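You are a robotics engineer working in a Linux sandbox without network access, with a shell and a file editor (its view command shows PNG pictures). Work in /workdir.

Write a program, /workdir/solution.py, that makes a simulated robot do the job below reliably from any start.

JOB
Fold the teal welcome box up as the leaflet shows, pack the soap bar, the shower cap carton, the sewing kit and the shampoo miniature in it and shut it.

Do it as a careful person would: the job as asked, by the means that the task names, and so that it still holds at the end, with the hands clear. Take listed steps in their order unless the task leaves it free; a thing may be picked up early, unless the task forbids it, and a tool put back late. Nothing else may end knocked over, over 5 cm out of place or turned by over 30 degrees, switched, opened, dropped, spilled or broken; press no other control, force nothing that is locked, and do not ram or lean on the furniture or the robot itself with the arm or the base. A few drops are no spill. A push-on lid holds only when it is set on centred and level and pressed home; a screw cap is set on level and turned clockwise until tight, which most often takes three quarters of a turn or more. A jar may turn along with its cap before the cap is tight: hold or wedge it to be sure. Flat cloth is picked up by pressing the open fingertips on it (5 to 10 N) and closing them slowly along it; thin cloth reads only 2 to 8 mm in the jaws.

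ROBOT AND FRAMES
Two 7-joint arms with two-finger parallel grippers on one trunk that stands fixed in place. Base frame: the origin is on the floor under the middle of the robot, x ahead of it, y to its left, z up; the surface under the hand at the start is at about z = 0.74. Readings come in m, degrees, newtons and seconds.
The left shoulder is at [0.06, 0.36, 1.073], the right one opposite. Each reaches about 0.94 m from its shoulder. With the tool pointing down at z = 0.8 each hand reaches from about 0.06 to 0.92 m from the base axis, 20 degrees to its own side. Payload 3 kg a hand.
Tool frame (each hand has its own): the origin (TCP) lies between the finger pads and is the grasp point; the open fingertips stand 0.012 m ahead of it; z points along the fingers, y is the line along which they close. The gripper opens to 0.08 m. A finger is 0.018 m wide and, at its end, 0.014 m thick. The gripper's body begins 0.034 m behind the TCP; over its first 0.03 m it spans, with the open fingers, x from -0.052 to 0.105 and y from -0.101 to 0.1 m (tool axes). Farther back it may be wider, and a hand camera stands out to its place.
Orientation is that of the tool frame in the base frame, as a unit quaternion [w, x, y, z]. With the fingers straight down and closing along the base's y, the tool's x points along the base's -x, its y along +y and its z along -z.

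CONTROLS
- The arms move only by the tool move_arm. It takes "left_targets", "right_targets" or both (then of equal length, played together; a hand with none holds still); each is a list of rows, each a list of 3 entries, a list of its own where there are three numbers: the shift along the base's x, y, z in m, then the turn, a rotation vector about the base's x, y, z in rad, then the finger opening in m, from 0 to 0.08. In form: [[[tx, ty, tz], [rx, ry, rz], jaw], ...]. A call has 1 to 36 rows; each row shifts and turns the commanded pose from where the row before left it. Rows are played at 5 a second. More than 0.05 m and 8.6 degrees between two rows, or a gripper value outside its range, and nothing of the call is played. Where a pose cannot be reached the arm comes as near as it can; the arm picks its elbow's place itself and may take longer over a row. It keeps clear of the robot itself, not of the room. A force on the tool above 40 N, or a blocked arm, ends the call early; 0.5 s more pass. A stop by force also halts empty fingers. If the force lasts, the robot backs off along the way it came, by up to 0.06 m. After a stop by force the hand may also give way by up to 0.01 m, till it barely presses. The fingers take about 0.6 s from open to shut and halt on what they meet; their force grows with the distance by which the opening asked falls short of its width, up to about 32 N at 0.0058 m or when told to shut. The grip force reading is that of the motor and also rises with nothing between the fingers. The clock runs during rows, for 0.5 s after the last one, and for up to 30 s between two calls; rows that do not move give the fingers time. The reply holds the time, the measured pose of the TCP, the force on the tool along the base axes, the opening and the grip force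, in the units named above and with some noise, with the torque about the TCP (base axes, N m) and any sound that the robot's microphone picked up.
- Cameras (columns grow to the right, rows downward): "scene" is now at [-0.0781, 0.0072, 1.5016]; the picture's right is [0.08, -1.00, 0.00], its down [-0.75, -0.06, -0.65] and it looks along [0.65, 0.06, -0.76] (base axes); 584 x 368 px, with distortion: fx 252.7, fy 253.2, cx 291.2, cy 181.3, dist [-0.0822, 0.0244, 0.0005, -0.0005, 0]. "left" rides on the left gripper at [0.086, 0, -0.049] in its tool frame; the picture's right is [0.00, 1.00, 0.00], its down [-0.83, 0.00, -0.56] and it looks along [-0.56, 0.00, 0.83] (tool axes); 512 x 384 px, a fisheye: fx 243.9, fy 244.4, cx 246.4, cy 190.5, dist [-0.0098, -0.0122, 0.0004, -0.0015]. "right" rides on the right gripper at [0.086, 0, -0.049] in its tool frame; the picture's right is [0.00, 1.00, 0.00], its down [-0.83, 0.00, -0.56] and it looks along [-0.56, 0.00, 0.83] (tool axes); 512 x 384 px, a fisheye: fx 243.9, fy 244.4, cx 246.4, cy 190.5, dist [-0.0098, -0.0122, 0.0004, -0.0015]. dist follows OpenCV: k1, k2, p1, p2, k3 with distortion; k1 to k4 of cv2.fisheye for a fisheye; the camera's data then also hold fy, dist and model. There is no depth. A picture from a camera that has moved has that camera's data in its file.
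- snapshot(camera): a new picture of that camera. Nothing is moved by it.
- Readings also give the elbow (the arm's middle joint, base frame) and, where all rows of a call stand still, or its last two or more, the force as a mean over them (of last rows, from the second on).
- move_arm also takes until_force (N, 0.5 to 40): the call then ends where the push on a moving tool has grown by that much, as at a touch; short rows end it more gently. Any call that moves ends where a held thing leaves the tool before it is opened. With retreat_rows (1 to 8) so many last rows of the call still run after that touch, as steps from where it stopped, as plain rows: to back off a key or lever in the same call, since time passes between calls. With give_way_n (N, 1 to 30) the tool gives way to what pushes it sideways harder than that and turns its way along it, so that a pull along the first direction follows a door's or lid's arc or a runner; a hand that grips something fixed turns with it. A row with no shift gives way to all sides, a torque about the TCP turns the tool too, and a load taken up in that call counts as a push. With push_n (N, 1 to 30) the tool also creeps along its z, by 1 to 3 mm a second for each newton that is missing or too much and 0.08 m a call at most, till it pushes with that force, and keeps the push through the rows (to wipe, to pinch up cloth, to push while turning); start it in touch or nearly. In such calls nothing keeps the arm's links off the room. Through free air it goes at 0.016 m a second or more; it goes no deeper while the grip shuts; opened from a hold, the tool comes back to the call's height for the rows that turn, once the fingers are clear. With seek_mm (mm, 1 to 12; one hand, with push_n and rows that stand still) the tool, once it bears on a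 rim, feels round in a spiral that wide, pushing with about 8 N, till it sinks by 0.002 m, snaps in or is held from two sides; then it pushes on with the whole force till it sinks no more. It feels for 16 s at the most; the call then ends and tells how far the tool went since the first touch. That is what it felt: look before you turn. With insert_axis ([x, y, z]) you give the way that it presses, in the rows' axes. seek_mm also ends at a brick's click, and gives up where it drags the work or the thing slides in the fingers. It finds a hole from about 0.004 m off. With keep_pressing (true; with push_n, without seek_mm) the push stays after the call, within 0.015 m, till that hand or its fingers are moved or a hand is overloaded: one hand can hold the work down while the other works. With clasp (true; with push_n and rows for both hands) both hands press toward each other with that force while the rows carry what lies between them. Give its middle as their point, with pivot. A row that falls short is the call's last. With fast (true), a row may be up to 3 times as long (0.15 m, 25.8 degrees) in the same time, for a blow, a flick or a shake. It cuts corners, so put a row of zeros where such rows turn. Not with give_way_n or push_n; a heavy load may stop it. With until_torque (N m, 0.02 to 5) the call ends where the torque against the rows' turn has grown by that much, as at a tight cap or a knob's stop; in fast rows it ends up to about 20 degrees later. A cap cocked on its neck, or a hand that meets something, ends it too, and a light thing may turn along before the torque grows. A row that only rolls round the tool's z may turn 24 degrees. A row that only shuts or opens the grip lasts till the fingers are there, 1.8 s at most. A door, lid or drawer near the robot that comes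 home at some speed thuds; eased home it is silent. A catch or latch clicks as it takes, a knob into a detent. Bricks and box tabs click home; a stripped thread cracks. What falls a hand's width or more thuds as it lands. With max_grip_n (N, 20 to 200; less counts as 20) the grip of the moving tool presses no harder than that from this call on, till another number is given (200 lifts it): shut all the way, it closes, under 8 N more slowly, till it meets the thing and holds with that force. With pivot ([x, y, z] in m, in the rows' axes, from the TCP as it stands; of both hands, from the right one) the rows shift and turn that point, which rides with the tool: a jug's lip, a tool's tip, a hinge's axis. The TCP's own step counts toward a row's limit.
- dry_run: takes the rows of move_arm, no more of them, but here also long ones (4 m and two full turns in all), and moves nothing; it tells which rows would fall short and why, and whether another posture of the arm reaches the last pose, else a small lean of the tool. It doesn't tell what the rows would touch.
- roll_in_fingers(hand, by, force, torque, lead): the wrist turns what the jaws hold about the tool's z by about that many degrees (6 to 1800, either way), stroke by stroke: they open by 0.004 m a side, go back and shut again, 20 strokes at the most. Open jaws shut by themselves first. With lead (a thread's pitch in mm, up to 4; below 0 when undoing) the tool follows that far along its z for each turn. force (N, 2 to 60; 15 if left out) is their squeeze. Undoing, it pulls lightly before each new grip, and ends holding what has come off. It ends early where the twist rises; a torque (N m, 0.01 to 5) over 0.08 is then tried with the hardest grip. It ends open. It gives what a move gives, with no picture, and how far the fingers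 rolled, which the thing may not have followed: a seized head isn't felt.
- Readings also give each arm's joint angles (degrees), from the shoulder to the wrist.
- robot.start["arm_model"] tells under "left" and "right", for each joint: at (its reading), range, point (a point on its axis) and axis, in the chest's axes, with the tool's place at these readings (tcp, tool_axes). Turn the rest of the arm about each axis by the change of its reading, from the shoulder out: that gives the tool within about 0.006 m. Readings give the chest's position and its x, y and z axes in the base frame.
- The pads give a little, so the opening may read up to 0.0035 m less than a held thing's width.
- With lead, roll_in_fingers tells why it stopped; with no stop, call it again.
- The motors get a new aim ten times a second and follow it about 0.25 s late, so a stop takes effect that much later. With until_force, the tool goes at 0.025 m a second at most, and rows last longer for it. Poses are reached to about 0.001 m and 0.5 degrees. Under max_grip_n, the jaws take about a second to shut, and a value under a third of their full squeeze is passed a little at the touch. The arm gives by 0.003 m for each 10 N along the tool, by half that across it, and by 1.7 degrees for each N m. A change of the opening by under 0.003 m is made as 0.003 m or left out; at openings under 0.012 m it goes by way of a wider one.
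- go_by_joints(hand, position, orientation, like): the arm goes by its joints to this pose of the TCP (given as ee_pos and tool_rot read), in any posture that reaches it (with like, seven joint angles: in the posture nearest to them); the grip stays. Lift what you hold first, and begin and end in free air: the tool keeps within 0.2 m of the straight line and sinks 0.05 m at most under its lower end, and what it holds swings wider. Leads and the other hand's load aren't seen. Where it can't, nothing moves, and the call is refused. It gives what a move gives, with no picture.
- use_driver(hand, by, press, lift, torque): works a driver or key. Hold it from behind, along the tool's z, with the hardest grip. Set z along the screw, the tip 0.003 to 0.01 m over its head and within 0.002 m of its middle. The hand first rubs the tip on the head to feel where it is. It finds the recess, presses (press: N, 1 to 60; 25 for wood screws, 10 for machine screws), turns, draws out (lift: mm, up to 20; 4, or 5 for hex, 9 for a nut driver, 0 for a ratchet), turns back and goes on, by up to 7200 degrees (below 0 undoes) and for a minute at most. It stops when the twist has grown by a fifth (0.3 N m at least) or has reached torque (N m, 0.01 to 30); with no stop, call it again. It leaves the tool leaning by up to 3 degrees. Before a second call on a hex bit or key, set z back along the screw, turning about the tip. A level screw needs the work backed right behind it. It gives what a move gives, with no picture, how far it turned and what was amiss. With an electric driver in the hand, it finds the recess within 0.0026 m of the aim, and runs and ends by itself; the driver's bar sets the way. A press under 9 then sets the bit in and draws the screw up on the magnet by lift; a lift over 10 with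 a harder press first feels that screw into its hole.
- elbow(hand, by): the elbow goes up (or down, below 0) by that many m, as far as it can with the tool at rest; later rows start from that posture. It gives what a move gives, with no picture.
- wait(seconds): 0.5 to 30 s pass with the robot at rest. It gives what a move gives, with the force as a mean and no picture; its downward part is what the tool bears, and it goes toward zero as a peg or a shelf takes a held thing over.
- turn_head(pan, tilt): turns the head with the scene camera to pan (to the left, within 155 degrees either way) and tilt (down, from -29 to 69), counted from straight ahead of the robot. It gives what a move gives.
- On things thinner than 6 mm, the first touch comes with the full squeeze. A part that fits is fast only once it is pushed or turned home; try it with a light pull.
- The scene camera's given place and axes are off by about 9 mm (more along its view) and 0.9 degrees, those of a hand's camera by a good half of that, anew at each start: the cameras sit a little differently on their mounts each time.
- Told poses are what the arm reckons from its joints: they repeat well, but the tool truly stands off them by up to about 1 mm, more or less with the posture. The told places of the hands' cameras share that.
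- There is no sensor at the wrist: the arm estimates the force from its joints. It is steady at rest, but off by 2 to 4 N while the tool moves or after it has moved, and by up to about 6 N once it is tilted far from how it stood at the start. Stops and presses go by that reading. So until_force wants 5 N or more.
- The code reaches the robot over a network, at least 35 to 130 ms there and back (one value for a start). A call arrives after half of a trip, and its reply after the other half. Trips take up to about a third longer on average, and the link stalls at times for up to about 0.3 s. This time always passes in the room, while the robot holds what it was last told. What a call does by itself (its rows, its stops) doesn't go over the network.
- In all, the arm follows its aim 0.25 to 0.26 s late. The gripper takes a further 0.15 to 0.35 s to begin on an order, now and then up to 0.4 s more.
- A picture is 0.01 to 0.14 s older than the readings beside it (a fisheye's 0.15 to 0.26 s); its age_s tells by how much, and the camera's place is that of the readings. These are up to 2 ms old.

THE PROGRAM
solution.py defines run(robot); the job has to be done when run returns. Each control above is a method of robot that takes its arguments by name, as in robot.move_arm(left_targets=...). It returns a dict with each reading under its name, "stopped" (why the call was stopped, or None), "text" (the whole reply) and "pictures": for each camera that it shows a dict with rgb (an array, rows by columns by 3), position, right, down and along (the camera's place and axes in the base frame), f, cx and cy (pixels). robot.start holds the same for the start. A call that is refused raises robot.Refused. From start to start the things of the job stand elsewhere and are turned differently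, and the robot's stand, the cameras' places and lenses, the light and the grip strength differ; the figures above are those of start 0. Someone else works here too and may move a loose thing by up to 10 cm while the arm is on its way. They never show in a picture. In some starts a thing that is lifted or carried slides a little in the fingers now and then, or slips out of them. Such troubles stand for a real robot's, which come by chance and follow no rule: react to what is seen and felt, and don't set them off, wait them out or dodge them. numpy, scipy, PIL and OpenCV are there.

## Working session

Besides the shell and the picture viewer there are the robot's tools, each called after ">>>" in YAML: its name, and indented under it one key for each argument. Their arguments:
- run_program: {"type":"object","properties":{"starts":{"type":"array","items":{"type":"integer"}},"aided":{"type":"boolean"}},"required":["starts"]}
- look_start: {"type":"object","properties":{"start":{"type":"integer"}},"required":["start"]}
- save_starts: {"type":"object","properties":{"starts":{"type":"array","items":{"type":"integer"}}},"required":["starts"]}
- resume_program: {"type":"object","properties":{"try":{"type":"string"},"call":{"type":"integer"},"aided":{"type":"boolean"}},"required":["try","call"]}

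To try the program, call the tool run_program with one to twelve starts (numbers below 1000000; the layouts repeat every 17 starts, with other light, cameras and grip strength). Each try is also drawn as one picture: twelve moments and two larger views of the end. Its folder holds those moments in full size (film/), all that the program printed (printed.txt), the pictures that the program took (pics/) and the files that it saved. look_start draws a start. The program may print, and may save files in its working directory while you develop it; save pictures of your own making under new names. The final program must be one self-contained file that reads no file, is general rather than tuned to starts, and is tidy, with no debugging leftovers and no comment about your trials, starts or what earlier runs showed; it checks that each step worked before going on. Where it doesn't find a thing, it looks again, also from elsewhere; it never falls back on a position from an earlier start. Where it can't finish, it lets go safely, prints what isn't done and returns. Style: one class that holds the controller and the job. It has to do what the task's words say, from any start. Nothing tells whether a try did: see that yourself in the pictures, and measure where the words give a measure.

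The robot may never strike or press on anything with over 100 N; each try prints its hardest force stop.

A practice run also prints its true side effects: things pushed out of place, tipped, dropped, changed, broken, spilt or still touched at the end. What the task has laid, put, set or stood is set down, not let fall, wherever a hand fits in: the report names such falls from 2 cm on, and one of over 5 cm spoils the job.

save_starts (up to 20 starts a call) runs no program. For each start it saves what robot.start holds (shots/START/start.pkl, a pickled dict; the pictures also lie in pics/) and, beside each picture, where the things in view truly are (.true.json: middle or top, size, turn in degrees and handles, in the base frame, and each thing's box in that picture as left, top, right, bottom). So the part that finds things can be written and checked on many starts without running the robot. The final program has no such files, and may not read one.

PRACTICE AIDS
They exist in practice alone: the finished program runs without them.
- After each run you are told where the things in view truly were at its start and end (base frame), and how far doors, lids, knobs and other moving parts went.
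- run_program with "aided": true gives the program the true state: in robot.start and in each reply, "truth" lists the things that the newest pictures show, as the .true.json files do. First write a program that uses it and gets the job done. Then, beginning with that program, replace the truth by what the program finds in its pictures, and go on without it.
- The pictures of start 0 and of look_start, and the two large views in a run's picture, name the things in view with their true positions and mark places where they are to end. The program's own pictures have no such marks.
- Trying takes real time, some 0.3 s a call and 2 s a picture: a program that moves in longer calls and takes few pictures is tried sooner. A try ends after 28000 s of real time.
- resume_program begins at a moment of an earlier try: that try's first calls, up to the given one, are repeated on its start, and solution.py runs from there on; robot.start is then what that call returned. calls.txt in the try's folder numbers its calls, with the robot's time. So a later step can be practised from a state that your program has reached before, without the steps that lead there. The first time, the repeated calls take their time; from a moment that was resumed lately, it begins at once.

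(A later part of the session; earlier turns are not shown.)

View /tmp/m_scene0.png

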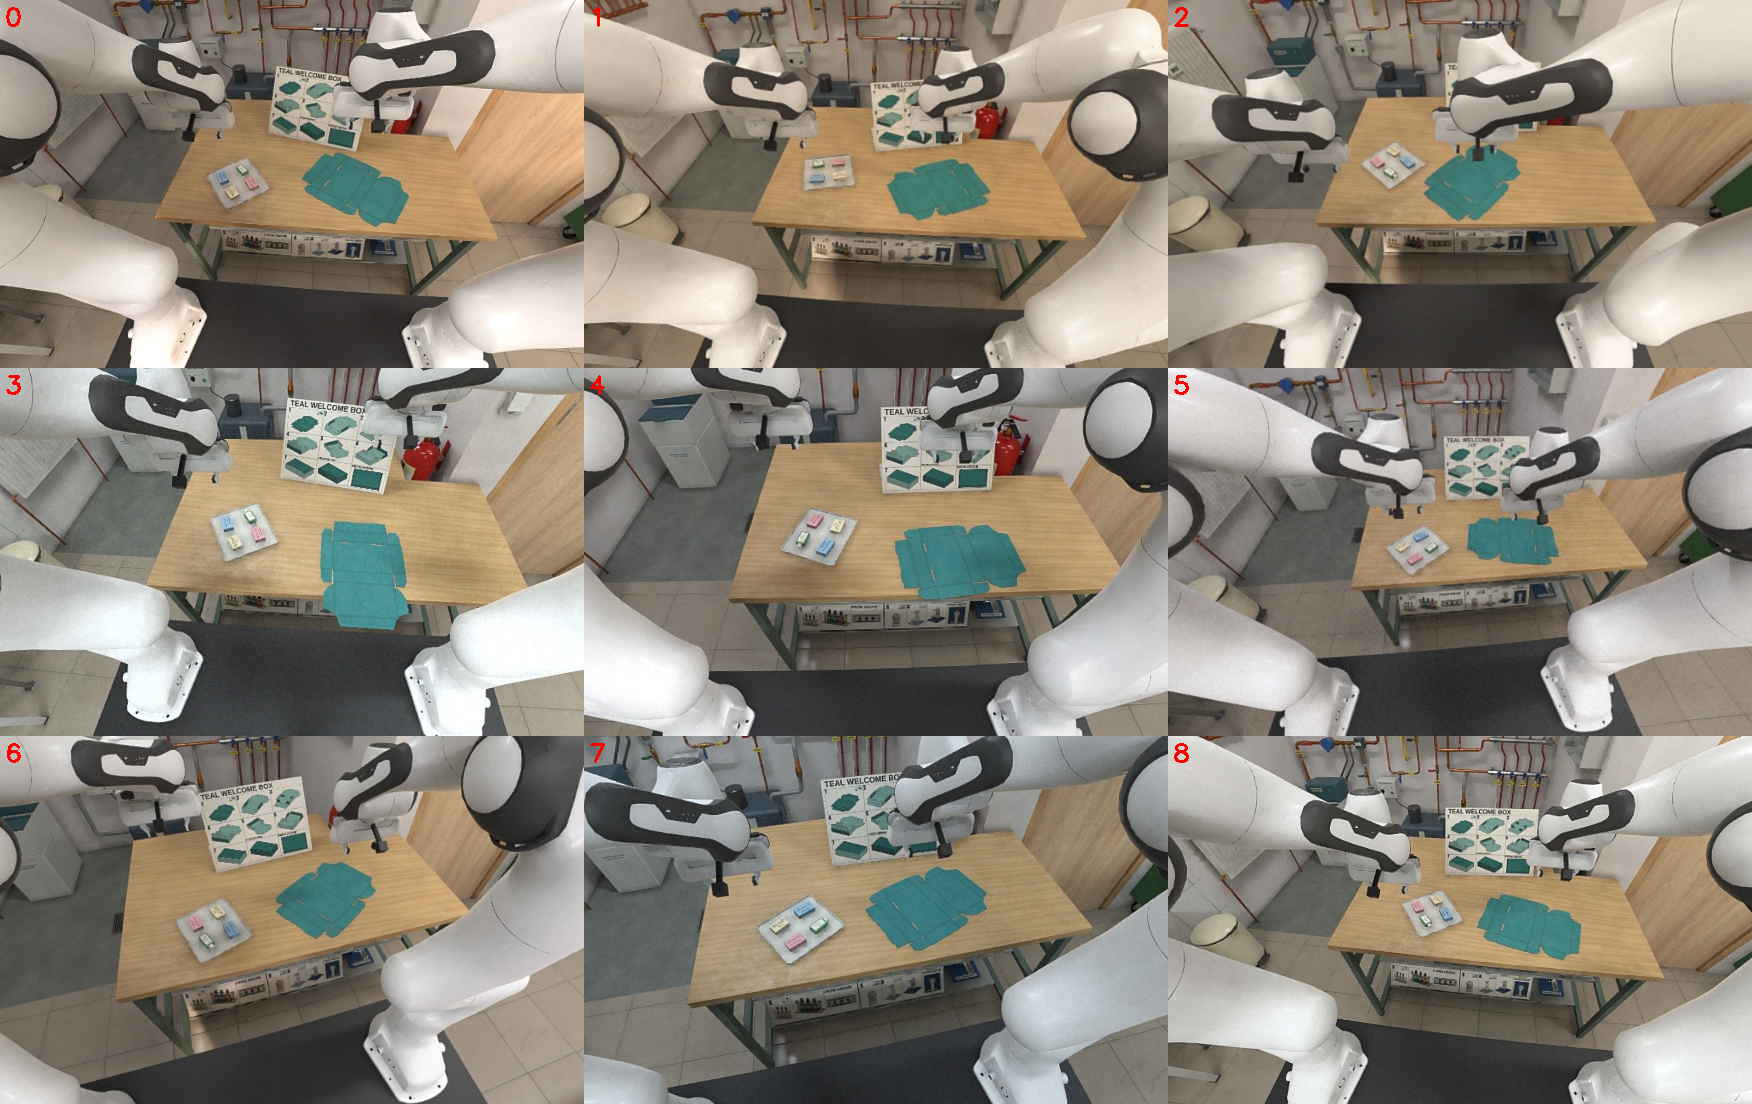

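View /tmp/m_right0.png

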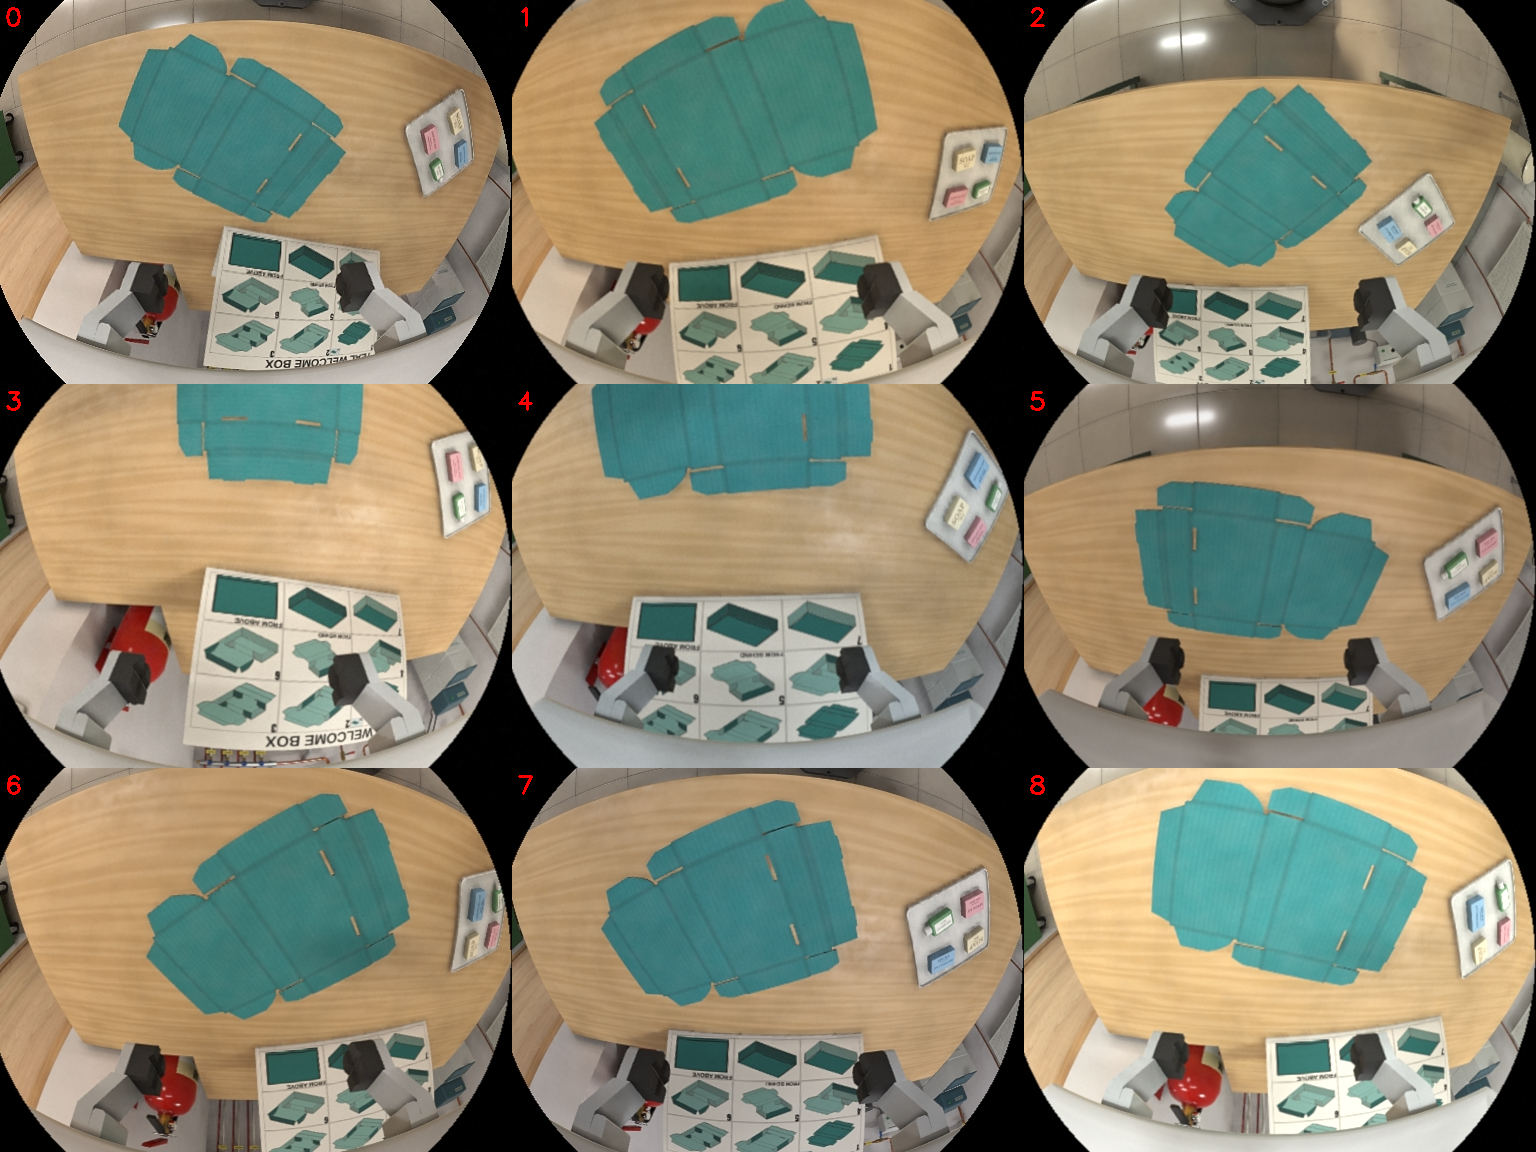

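View /tmp/m_scene1.png

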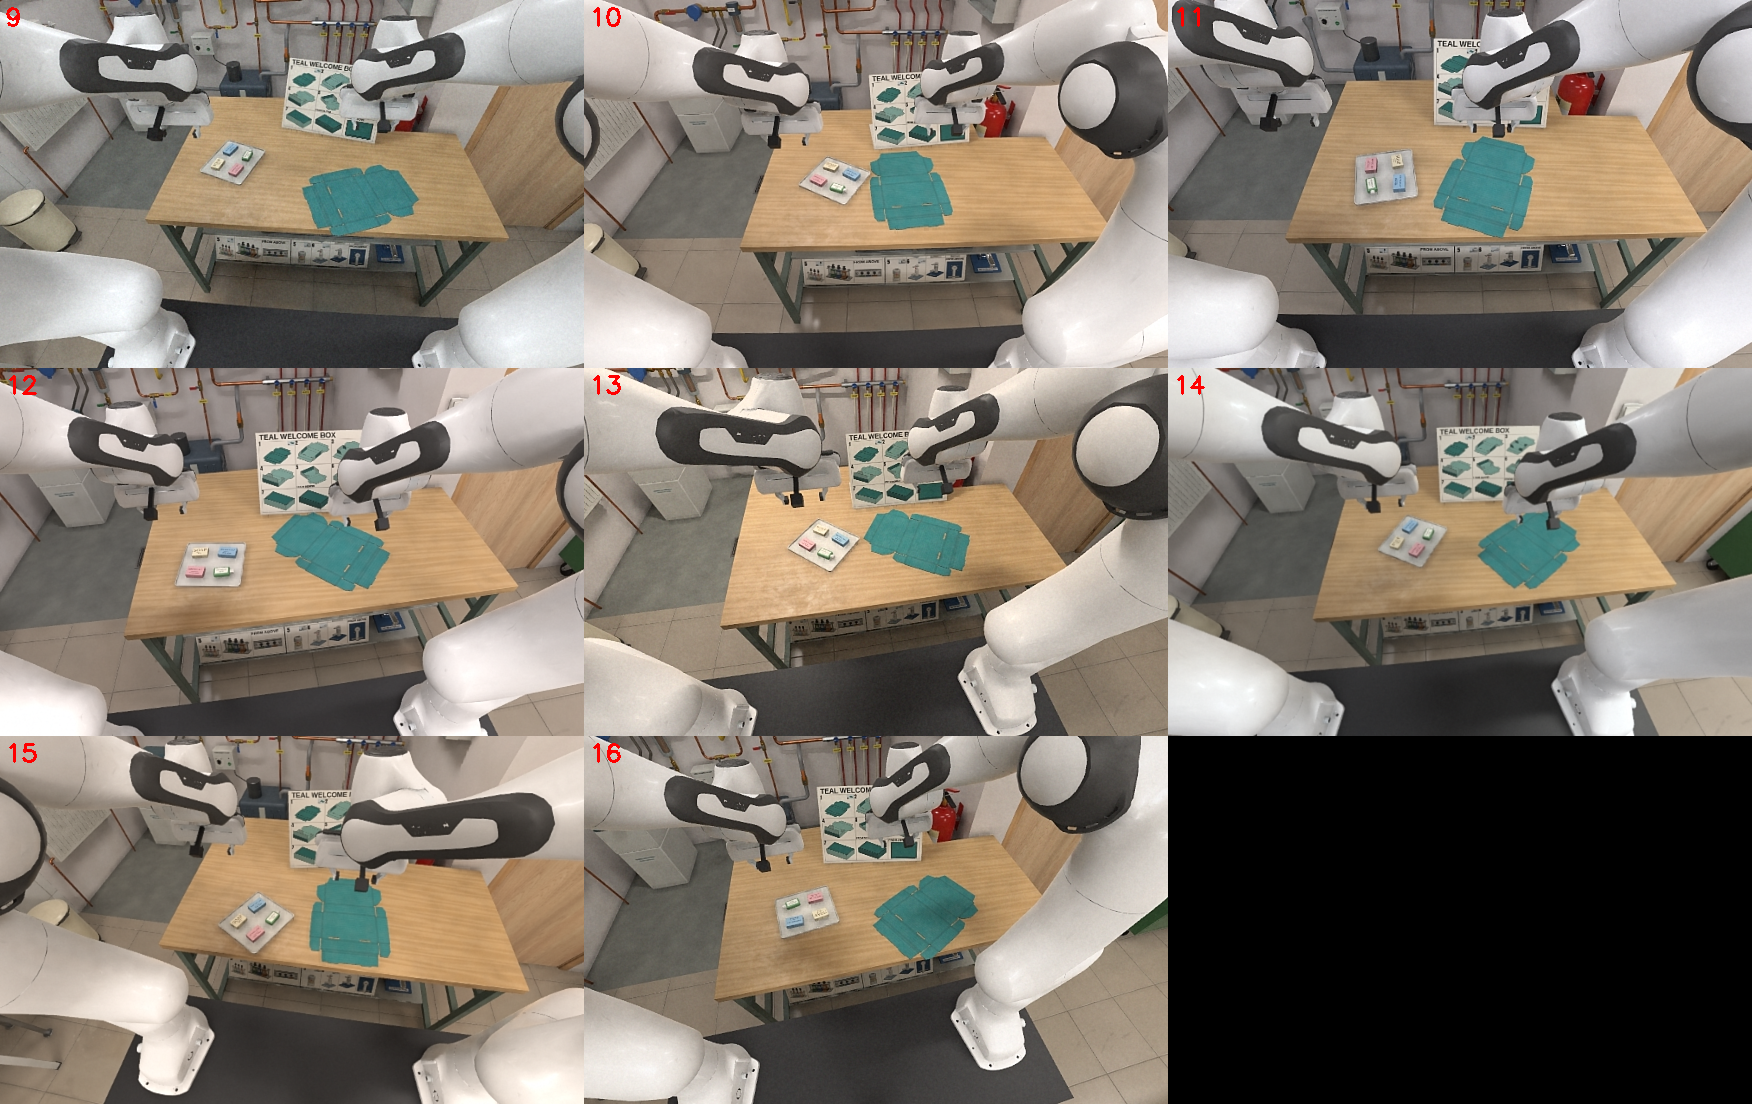

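```bash
cd /workdir; cat > geo.py <<'E'
import pickle, numpy as np, cv2, json, collections
G=collections.defaultdict(list)
for s in range(17):
    T={}
    for c in ['scene','right','left']:
        for t in json.load(open(f'shots/{s}/pics/000_{c}.true.json'))['things']: T[t['name']]=t
    b=T['teal welcome box']; a=np.radians(b['yaw']); c=np.array(b['centre'])
    R=np.array([[np.cos(a),-np.sin(a),0],[np.sin(a),np.cos(a),0],[0,0,1]])
    for n,t in T.items():
        if 'pivot' in t:
            h=t.get('handles',[[np.nan]*3])[0]
            G[n].append(np.r_[(np.array(t['centre'])-c)@R*1000,(np.array(t['pivot'])-c)@R*1000,np.array(t['axis'])@R,(np.array(h)-c)@R*1000,t['now'],t['shut_open']])
    G['in'].append((np.array(T['teal welcome box inside']['top'])-c)@R*1000)
    d=pickle.load(open(f'shots/{s}/start.pkl','rb'))
    print(s,d['left_ee_pos'],d['right_ee_pos'],d['head pan, tilt'],d['chest position'],T.get('box leaflet',{}).get('centre'))
np.set_printoptions(precision=1,suppress=True,linewidth=200)
for n,v in G.items(): print(n.replace('teal welcome box ','').ljust(16),len(v),np.mean(v,0))
E
python3 geo.py
```

```text
0 [0.5203, 0.3365, 1.0074] [0.5004, -0.1467, 1.0779] [4.8, 49.1] [-0.0, 0.0002, 1.0729] None
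1 [0.5033, 0.3116, 1.0451] [0.6101, -0.1533, 1.0044] [4.4, 46.3] [0.0001, 0.0001, 1.073] None
2 [0.3996, 0.3895, 0.9915] [0.4081, -0.0447, 1.0534] [0.3, 50.2] [0.0001, -0.0, 1.073] None
3 [0.4659, 0.3056, 1.0108] [0.5733, -0.2227, 1.0619] [3.9, 54.5] [-0.0002, 0.0, 1.0729] [0.847, -0.099, 0.873]
4 [0.6452, 0.2357, 1.0594] [0.6443, -0.2419, 1.0099] [-1.2, 50.9] [0.0001, -0.0, 1.0729] [0.91, -0.265, 0.873]
5 [0.5077, 0.1116, 1.0206] [0.4876, -0.2907, 0.9864] [-4.6, 48.7] [-0.0002, -0.0, 1.0728] None
6 [0.6715, 0.1104, 1.0588] [0.5261, -0.4217, 0.9963] [-16.1, 49.7] [0.0, -0.0002, 1.073] None
7 [0.5108, 0.2, 1.005] [0.513, -0.2686, 1.0179] [-12.1, 50.3] [0.0002, -0.0, 1.073] None
8 [0.4738, 0.275, 1.0006] [0.6008, -0.2275, 1.0034] [6.5, 48.5] [-0.0001, 0.0001, 1.073] None
9 [0.4708, 0.3424, 1.0765] [0.5759, -0.1722, 1.0398] [4.1, 47.3] [-0.0001, -0.0, 1.073] None
10 [0.5588, 0.2143, 1.0397] [0.6396, -0.237, 1.0055] [-1.6, 45.5] [-0.0, -0.0001, 1.0731] None
11 [0.5256, 0.3697, 1.0206] [0.5479, -0.1117, 0.9786] [-1.0, 49.3] [0.0002, -0.0001, 1.0732] None
12 [0.5792, 0.2413, 1.0] [0.4777, -0.2788, 0.9903] [-8.1, 47.1] [0.0, -0.0, 1.073] None
13 [0.4784, 0.0815, 1.0709] [0.5405, -0.2918, 1.0112] [-8.4, 49.8] [-0.0001, 0.0, 1.0731] None
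14 [0.5121, 0.1408, 1.0123] [0.4471, -0.2799, 0.978] [-5.7, 50.0] [0.0001, -0.0001, 1.0731] None
15 [0.4973, 0.3365, 1.027] [0.4065, -0.0582, 1.0552] [9.0, 52.4] [-0.0001, 0.0001, 1.0731] None
16 [0.5489, 0.1509, 0.9861] [0.5653, -0.2374, 0.9765] [-13.1, 53.6] [-0.0, -0.0001, 1.0728] [0.842, -0.21, 0.873]
right back ear   10 [116.9  79.2   0.  117.9  55.9   0.    1.    0.    0.  112.7  96.3   0.    0.   90.    0. ]
right side       14 [117.3  -0.1   0.   96.5  -0.    0.    0.   -1.    0.    nan   nan   nan   0.   90.    0. ]
back wall        17 [-0.1 79.6 -0.1  0.1 59.1 -0.1  1.   0.   0.   nan  nan  nan  0.  90.   0. ]
right lid wing   5 [107.2 156.8   0.   92.6 154.5   0.    0.   -1.    0.  117.2 165.9   0.    0.   90.    0. ]
lid              11 [ -0.  154.2   0.   -0.2  99.9   0.    1.    0.    0.    nan   nan   nan   0.   90.    0. ]
right front ear  9 [ 116.7  -81.6    0.   117.4  -55.9    0.    -1.     0.     0.   112.6 -101.1    0.     0.    90.     0. ]
front wall       17 [  0.  -80.    0.    0.  -59.3   0.   -1.   -0.    0.    nan   nan   nan   0.   90.    0. ]
wall top         15 [   0.  -103.9    0.     0.2 -100.2    0.    -1.    -0.     0.     nan    nan    nan    0.    90.     0. ]
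lid flap         4 [  0.5 224.3   0.    0.5 208.4   0.    1.    0.    0.    0.5 233.2   0.    0.   90.    0. ]
in               17 [-0.   1.4  1.9]
left back ear    10 [-116.8   78.9   -0.1 -117.6   55.4   -0.1    1.     0.     0.  -108.5   95.9   -0.1    0.    90.     0. ]
left lid wing    7 [-107.2  156.4    0.   -92.2  153.9    0.    -0.     1.     0.  -117.2  165.4    0.     0.    90.     0. ]
left side        15 [-117.1   -0.3    0.   -96.5   -0.3    0.    -0.     1.     0.     nan    nan    nan    0.    90.     0. ]
inner wall       11 [  -0.2 -127.1    0.    -0.  -107.1    0.    -1.    -0.     0.     0.1 -139.3    0.     0.    90.     0. ]
left front ear   12 [-117.   -81.7    0.  -117.7  -56.     0.    -1.    -0.     0.  -108.4 -101.     0.     0.    90.     0. ]
```

```bash
cd /workdir; cat > lib.py <<'E'
import numpy as np, cv2, os, pickle
from scipy.spatial.transform import Rotation as Rot
np.set_printoptions(precision=4, suppress=True, linewidth=160)
def q2R(q): return Rot.from_quat([q[1],q[2],q[3],q[0]]).as_matrix()
def R2q(R):
    q=Rot.from_matrix(R).as_quat(); return [q[3],q[0],q[1],q[2]]
def rx(a): return Rot.from_euler('x',a,degrees=True).as_matrix()
def ry(a): return Rot.from_euler('y',a,degrees=True).as_matrix()
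def rz(a): return Rot.from_euler('z',a,degrees=True).as_matrix()
DOWN=np.diag([-1.,1,-1])
class C:
    def __init__(s,robot):
        s.r=robot; s.last=robot.start; s.sync()
        s.jaw={h:s.last[h+'_grip_width'] for h in('left','right')}
    def sync(s):
        s.p={h:np.array(s.last[h+'_ee_pos']) for h in('left','right')}
        s.R={h:q2R(s.last[h+'_tool_rot']) for h in('left','right')}
    def go(s,h,p=None,R=None,jaw=None,step=0.03,ang=7,**kw):
        p=s.p[h] if p is None else np.array(p,float); R=s.R[h] if R is None else R
        jaw=s.jaw[h] if jaw is None else jaw
        d=p-s.p[h]; w=Rot.from_matrix(R@s.R[h].T).as_rotvec()
        n=int(max(1,np.ceil(np.linalg.norm(d)/step),np.ceil(np.degrees(np.linalg.norm(w))/ang)))
        rows=[[list(d/n),list(w/n),jaw]]*n
        for i in range(0,n,36):
            s.last=s.r.move_arm(**{h+'_targets':rows[i:i+36]},**kw)
            if s.last['stopped']: print('stopped',s.last['stopped']); break
        s.jaw[h]=jaw; s.p[h]=p; s.R[h]=R
        if s.last['stopped']: s.sync()
        return s.last
E
cat > solution.py <<'E'
import sys,os,time
sys.path.insert(0,'/workdir')
from lib import *
def run(robot):
    print(os.getcwd(), dir(robot))
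    c=C(robot)
    r=c.go('right',[0.60,-0.12,1.05],DOWN@ry(0))
    print(r['text']); print(r.keys(), r['pictures'].keys())
    for y in (-0.02,-0.10,-0.2):
      for z,x in ((1.03,0.76),(0.93,0.69)):
        r=c.go('right',[x,y,z],rz(-10)@ry(-20)@DOWN)
        r=robot.snapshot(camera='right')
    print(r['text'])
    r=c.go('right',[0.62,-0.08,1.0],rz(-10)@ry(-20)@DOWN)
    r=robot.snapshot(camera='right')
    r=c.go('right',[0.40,-0.18,0.95],ry(34)@DOWN)
    r=robot.snapshot(camera='right')
    print(r['text'])
E
```

```text
(no output)
```

>>> run_program:
  starts: [3]
  aided: true

```text
start 3: the program ran to its end; ended at 17 s after 17 calls; force stops 0; side effects: none; picture: runs/002_start3/film.png
truly, at the start (base frame, m): teal welcome box middle [0.417, -0.181, 0.741], turned 89.0 degrees; soap bar middle [0.442, 0.247, 0.752], turned 32.0 degrees; teal welcome box inside top [0.416, -0.181, 0.743], turned 89.0 degrees; shower cap carton middle [0.525, 0.292, 0.752], turned 23.0 degrees; sewing kit middle [0.483, 0.173, 0.752], turned 25.0 degrees; shampoo miniature middle [0.564, 0.217, 0.752], turned 34.0 degrees; amenity tray middle [0.504, 0.232, 0.745], turned 28.0 degrees; teal welcome box inner wall middle [0.544, -0.184, 0.741], turned to 0.0 degrees (shut 90.0, open 0.0); teal welcome box wall top middle [0.521, -0.183, 0.741], turned to 0.0 degrees (shut 90.0, open 0.0); teal welcome box front wall middle [0.497, -0.183, 0.741], turned to 0.0 degrees (shut 90.0, open 0.0); teal welcome box left front ear middle [0.497, -0.3, 0.741], turned to 0.0 degrees (shut 90.0, open 0.0); teal welcome box right front ear middle [0.501, -0.066, 0.741], turned to 0.0 degrees (shut 90.0, open 0.0); teal welcome box left side middle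 [0.415, -0.298, 0.741], turned to -0.0 degrees (shut 90.0, open 0.0); box leaflet middle [0.847, -0.099, 0.873], turned -100.0 degrees; teal welcome box right side middle [0.42, -0.064, 0.741], turned to -0.0 degrees (shut 90.0, open 0.0); teal welcome box back wall middle [0.338, -0.18, 0.741], turned to 0.0 degrees (shut 90.0, open 0.0)
truly, at the end (base frame, m): teal welcome box middle [0.417, -0.181, 0.741], turned 89.0 degrees; soap bar middle [0.442, 0.247, 0.752], turned 32.0 degrees; teal welcome box inside top [0.416, -0.181, 0.743], turned 89.0 degrees; shower cap carton middle [0.525, 0.292, 0.752], turned 23.0 degrees; sewing kit middle [0.483, 0.173, 0.752], turned 25.0 degrees; shampoo miniature middle [0.564, 0.217, 0.752], turned 34.0 degrees; teal welcome box back wall middle [0.338, -0.18, 0.741], turned to 0.0 degrees (shut 90.0, open 0.0); teal welcome box front wall middle [0.497, -0.183, 0.741], turned to 0.0 degrees (shut 90.0, open 0.0); teal welcome box right side middle [0.42, -0.064, 0.741], turned to -0.0 degrees (shut 90.0, open 0.0); teal welcome box left side middle [0.415, -0.298, 0.741], turned to -0.0 degrees (shut 90.0, open 0.0); teal welcome box wall top middle [0.521, -0.183, 0.741], turned to 0.0 degrees (shut 90.0, open 0.0); teal welcome box right back ear middle [0.341, -0.063, 0.741], turned to 0.0 degrees (shut 90.0, open 0.0); teal welcome box left back ear middle [0.336, -0.297, 0.741], turned to 0.0 degrees (shut 90.0, open 0.0); teal welcome box lid middle [0.263, -0.178, 0.741], turned to -0.0 degrees (shut 90.0, open 0.0); teal welcome box inner wall middle [0.544, -0.184, 0.741], turned to 0.0 degrees (shut 90.0, open 0.0); teal welcome box right front ear middle [0.501, -0.066, 0.741], turned to 0.0 degrees (shut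 90.0, open 0.0)
truly, parts that move: teal welcome box inner wall turns from 90 (shut) to 0 (open) degrees: 0 at the start, 0 to 0 on the way, 0 at the end; teal welcome box wall top turns from 90 (shut) to 0 (open) degrees: 0 at the start, 0 to 0 on the way, 0 at the end; teal welcome box front wall turns from 90 (shut) to 0 (open) degrees: 0 at the start, 0 to 0 on the way, 0 at the end; teal welcome box left front ear turns from 90 (shut) to 0 (open) degrees: 0 at the start, 0 to 0 on the way, 0 at the end; teal welcome box right front ear turns from 90 (shut) to 0 (open) degrees: 0 at the start, 0 to 0 on the way, 0 at the end; teal welcome box left side turns from 90 (shut) to 0 (open) degrees: -0 at the start, -0 to -0 on the way, -0 at the end; teal welcome box right side turns from 90 (shut) to 0 (open) degrees: -0 at the start, -0 to -0 on the way, -0 at the end; teal welcome box back wall turns from 90 (shut) to 0 (open) degrees: 0 at the start, 0 to 0 on the way, 0 at the end
/workdir/runs/002_start3 ['Refused', '__class__', '__delattr__', '__dict__', '__dir__', '__doc__', '__eq__', '__firstlineno__', '__format__', '__ge__', '__getattr__', '__getattribute__', '__getstate__', '__gt__', '__hash__', '__init__', '__init_subclass__', '__le__', '__lt__', '__module__', '__ne__', '__new__', '__reduce__', '__reduce_ex__', '__repr__', '__setattr__', '__sizeof__', '__static_attributes__', '__str__', '__subclasshook__', '__weakref__', '_answer', '_n', 'start']
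time_s: 1.4
left_ee_pos: [0.4658, 0.3055, 1.0109]
left_tool_rot: [-0.001, 0.0, 1.0, 0.0]
left_ft_force: [-0.5, 0.1, -0.5]
left_ft_torque: [-0.05, -0.04, -0.01]
left_grip_width: 0.08
left_grasp_force: 0.0
left_joint angles: [3.6, -19.4, 4.0, 148.8, 1.7, 50.6, 6.3]
left_elbow: [0.0322, 0.3561, 1.3981]
right_ee_pos: [0.6001, -0.1201, 1.0498]
right_tool_rot: [-0.001, 0.0, 1.0, -0.002]
right_ft_force: [1.3, -1.4, 2.9]
right_ft_torque: [0.1, 0.13, -0.05]
right_grip_width: 0.08
right_grasp_force: 0.0
right_joint angles: [14.2, 8.7, 10.3, 110.7, -1.9, 60.9, 25.3]
right_elbow: [0.1809, -0.314, 1.373]
right joints allow a turn about the tool's z of: [90.0, -230.0]
chest position: [-0.0003, -0.0002, 1.0729]
chest axes: [[1.0, 0.0, 0.0001], [0.0, 1.0, 0.0002], [-0.0001, -0.0002, 1.0]]
head pan, tilt: [3.9, 54.5]
dict_keys(['stopped', 'text', 'time_s', 'left_ee_pos', 'left_tool_rot', 'left_ft_force', 'left_ft_torque', 'left_grip_width', 'left_grasp_force', 'left_joint angles', 'left_elbow', 'right_ee_pos', 'right_tool_rot', 'right_ft_force', 'right_ft_torque', 'right_grip_width', 'right_grasp_force', 'right_joint angles', 'right_elbow', "right joints allow a turn about the tool's z of", 'chest position', 'chest axes', 'head pan, tilt', 'truth', 'pictures']) dict_keys([])
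taken
taken
```

```bash
cd /workdir; ls -R runs | head -70; cat runs/002_start3/calls.txt | cut -c1-200
```

```text
runs:
002_start3

runs/002_start3:
calls.txt
film
film.png
pics
printed.txt
solution.py

runs/002_start3/film:
00_0s.png
01_0s.png
02_5s.png
03_5s.png
04_5s.png
05_10s.png
06_10s.png
07_17s.png
08_17s.png
09_17s.png
10_17s.png
11_17s.png

runs/002_start3/pics:
000_left.json
000_left.png
000_right.json
000_right.png
000_scene.json
000_scene.png
003_right.json
003_right.png
006_right.json
006_right.png
008_right.json
008_right.png
010_right.json
010_right.png
013_right.json
013_right.png
015_right.json
015_right.png
017_right.json
017_right.png
020_right.json
020_right.png
1 1.4 s move_arm
2 3.4 s move_arm
3 3.5 s snapshot
4 5.1 s move_arm
5 5.2 s snapshot
6 6.8 s move_arm
7 6.9 s snapshot
8 8.6 s move_arm
9 8.7 s snapshot
10 10.5 s move_arm
11 10.6 s snapshot
12 12.2 s move_arm
13 12.3 s snapshot
14 14.1 s move_arm
15 14.2 s snapshot
16 16.6 s move_arm
17 16.7 s snapshot
```

View /workdir/runs/002_start3/film.png

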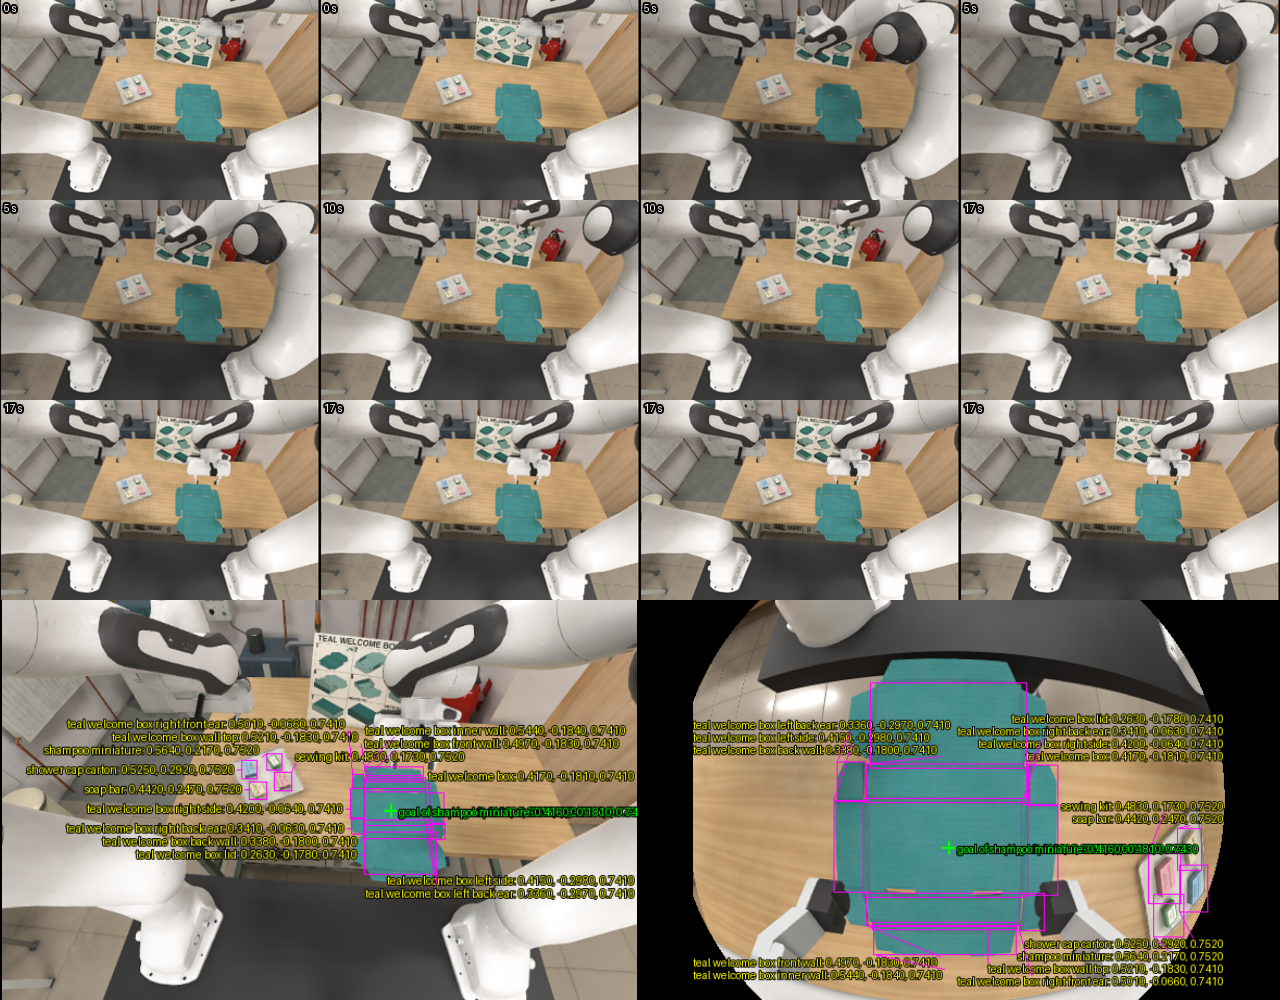

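```bash
cd /workdir/runs/002_start3/pics; python3 -c "
import cv2,numpy as np
ims=[cv2.imread(f'{n:03d}_right.png')[::-1,::-1] for n in (3,6,8,10,13,15)]
cv2.imwrite('/tmp/a.png',np.vstack([np.hstack(ims[0::2]),np.hstack(ims[1::2])]))
cv2.imwrite('/tmp/b.png',cv2.resize(ims[3],None,fx=3,fy=3,interpolation=cv2.INTER_CUBIC))
"
```

```text
(no output)
```

View /tmp/a.png

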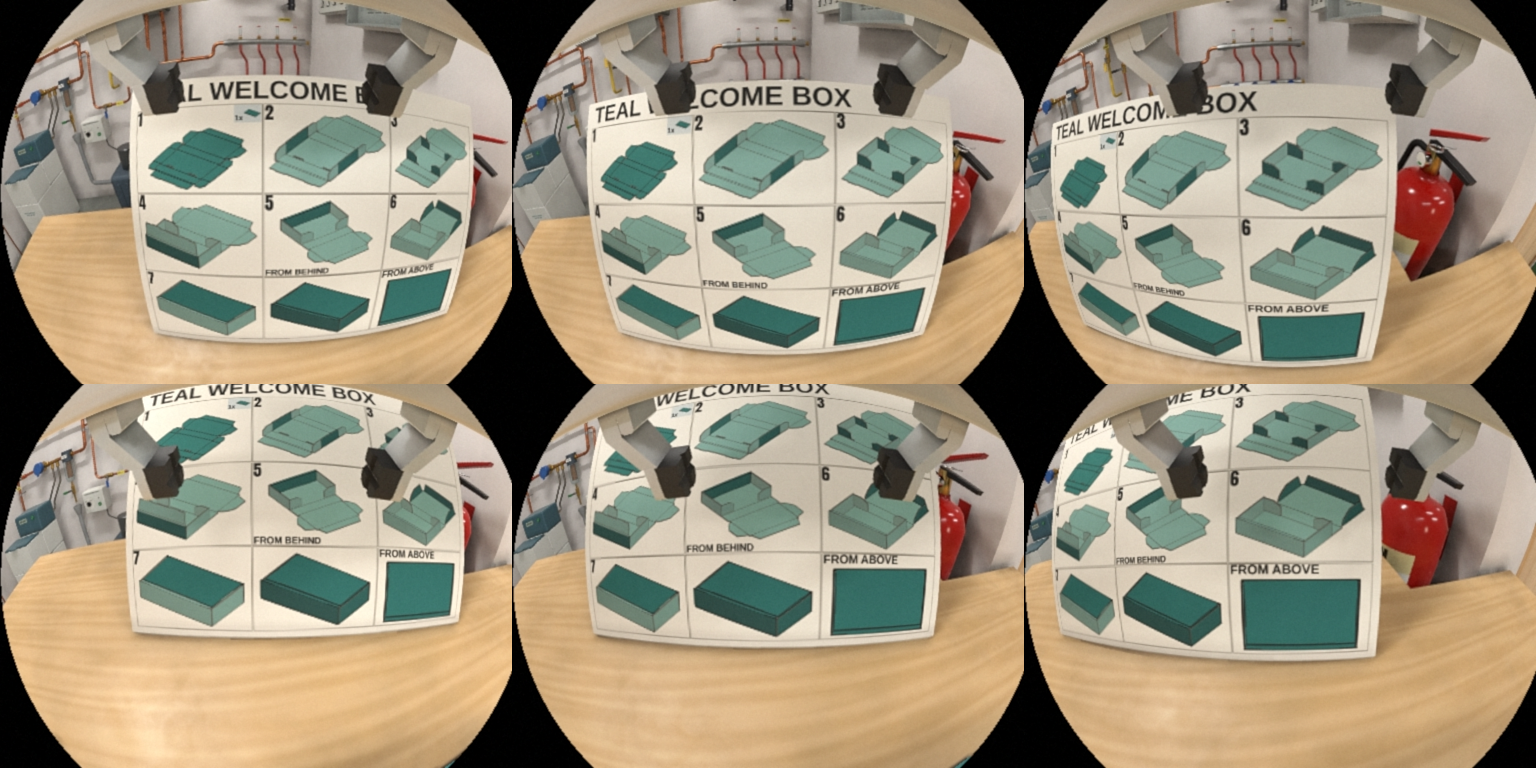

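```bash
cd /workdir/runs/002_start3/pics; python3 -c "
import cv2,numpy as np
ims=[cv2.imread(f'{n:03d}_right.png')[::-1,::-1] for n in (3,6,8,10,13,15)]
def cr(i,x,y,w=150,h=100): return cv2.resize(ims[i][y:y+h,x:x+w],(600,400),interpolation=cv2.INTER_LANCZOS4)
a=[cr(2,175,105),cr(4,212,112),cr(1,120,70),cr(3,175,70),cr(5,200,75),cr(1,120,155)]
cv2.imwrite('/tmp/a.png',np.vstack([np.hstack(a[:3]),np.hstack(a[3:])]))
"
```

```text
(no output)
```

View /tmp/a.png

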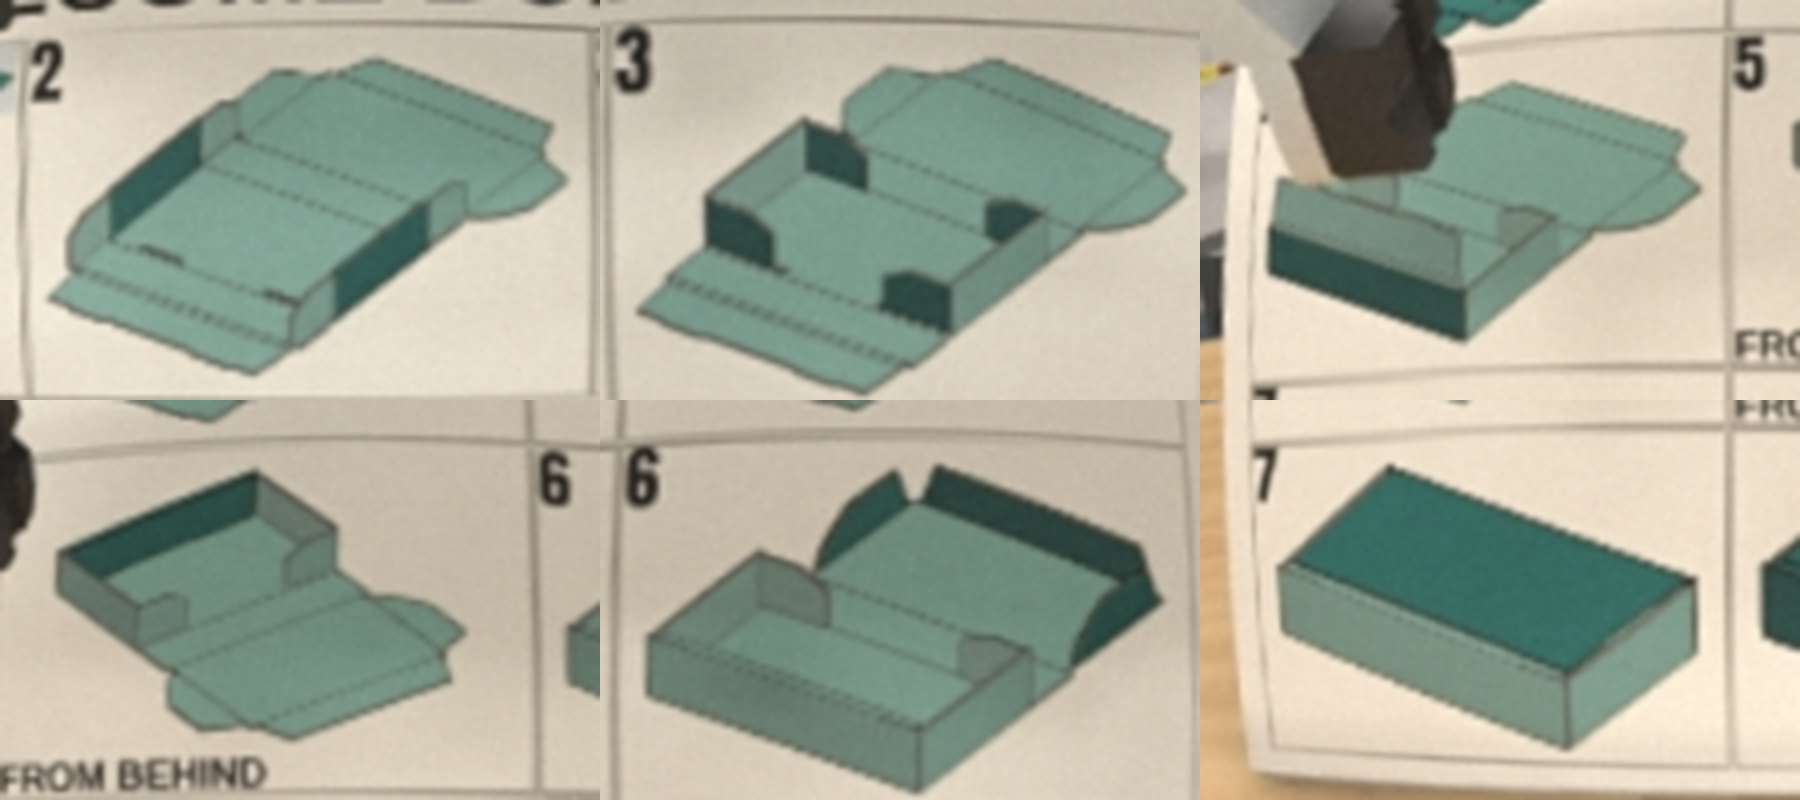

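```bash
cd /workdir; cat >> lib.py <<'E'
def project(pic,P):
    P=np.asarray(P,float)-np.asarray(pic['position'])
    x=P@np.asarray(pic['right']); y=P@np.asarray(pic['down']); z=P@np.asarray(pic['along'])
    k=pic['dist']
    if pic['model']=='fisheye':
        r=np.hypot(x,y)+1e-12; t=np.arctan2(r,z); t2=t*t
        td=t*(1+t2*(k[0]+t2*(k[1]+t2*(k[2]+t2*k[3])))); u=x/r*td; v=y/r*td
    else:
        a=x/z; b=y/z; r2=a*a+b*b; g=1+r2*(k[0]+r2*(k[1]+r2*k[4]))
        u=a*g+2*k[2]*a*b+k[3]*(r2+2*a*a); v=b*g+k[2]*(r2+2*b*b)+2*k[3]*a*b
    return np.stack([pic['f']*u+pic['cx'],pic['fy']*v+pic['cy']],-1)
def loadpic(path):
    import json
    d=json.load(open(path.replace('.png','.json'))); d['rgb']=cv2.imread(path)[:,:,::-1].copy(); return d
def ortho(pic,c,yaw,xr,yr,res=0.0005,z=0.743):
    X,Y=np.meshgrid(np.arange(xr[0],xr[1],res),np.arange(yr[1],yr[0],-res))
    P=np.stack([X,Y,0*X],-1)@rz(yaw).T+np.array([c[0],c[1],z])
    uv=project(pic,P).astype(np.float32)
    return cv2.remap(pic['rgb'],uv[...,0],uv[...,1],cv2.INTER_CUBIC)
E
cat > solution.py <<'E'
import sys,os,time
sys.path.insert(0,'/workdir')
from lib import *
def run(robot):
    c=C(robot)
    B=rz(-175); o=np.array([0.496,-0.241,0.743])
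    R=ry(30)@DOWN
    for bx,by,h in ((0,0.04,0.30),(0.07,-0.08,0.17),(-0.07,-0.08,0.17),(0.07,0.05,0.17),(-0.07,0.05,0.17),(0.07,0.17,0.17),(-0.07,0.17,0.17)):
        cam=o+B@np.array([bx,by,h])
        c.go('right',cam-R@np.array([0.086,0,-0.049]),R)
        robot.snapshot(camera='right')
    # look at the left hand
    c.go('right',[0.5,-0.2,1.0],DOWN)
    c.go('left',[0.5,0.06,0.95],DOWN,jaw=0.03)
    R=rx(50)@rz(90)@DOWN
    cam=np.array([0.5,-0.13,0.945])
    r=c.go('right',cam-R@np.array([0.086,0,-0.049]),R)
    print(r['text'])
    robot.snapshot(camera='right')
    c.go('left',[0.5,0.06,0.95],rz(-90)@DOWN,jaw=0.03)
    robot.snapshot(camera='right')
    r=c.go('left',[0.5,0.01,0.95],rz(-90)@DOWN,jaw=0.03)
    print(r['text'])
    robot.snapshot(camera='right')
    r=c.go('left',jaw=0.0)
    robot.snapshot(camera='right')
    robot.snapshot(camera='left')
    robot.snapshot(camera='scene')
E
```

```text
(no output)
```

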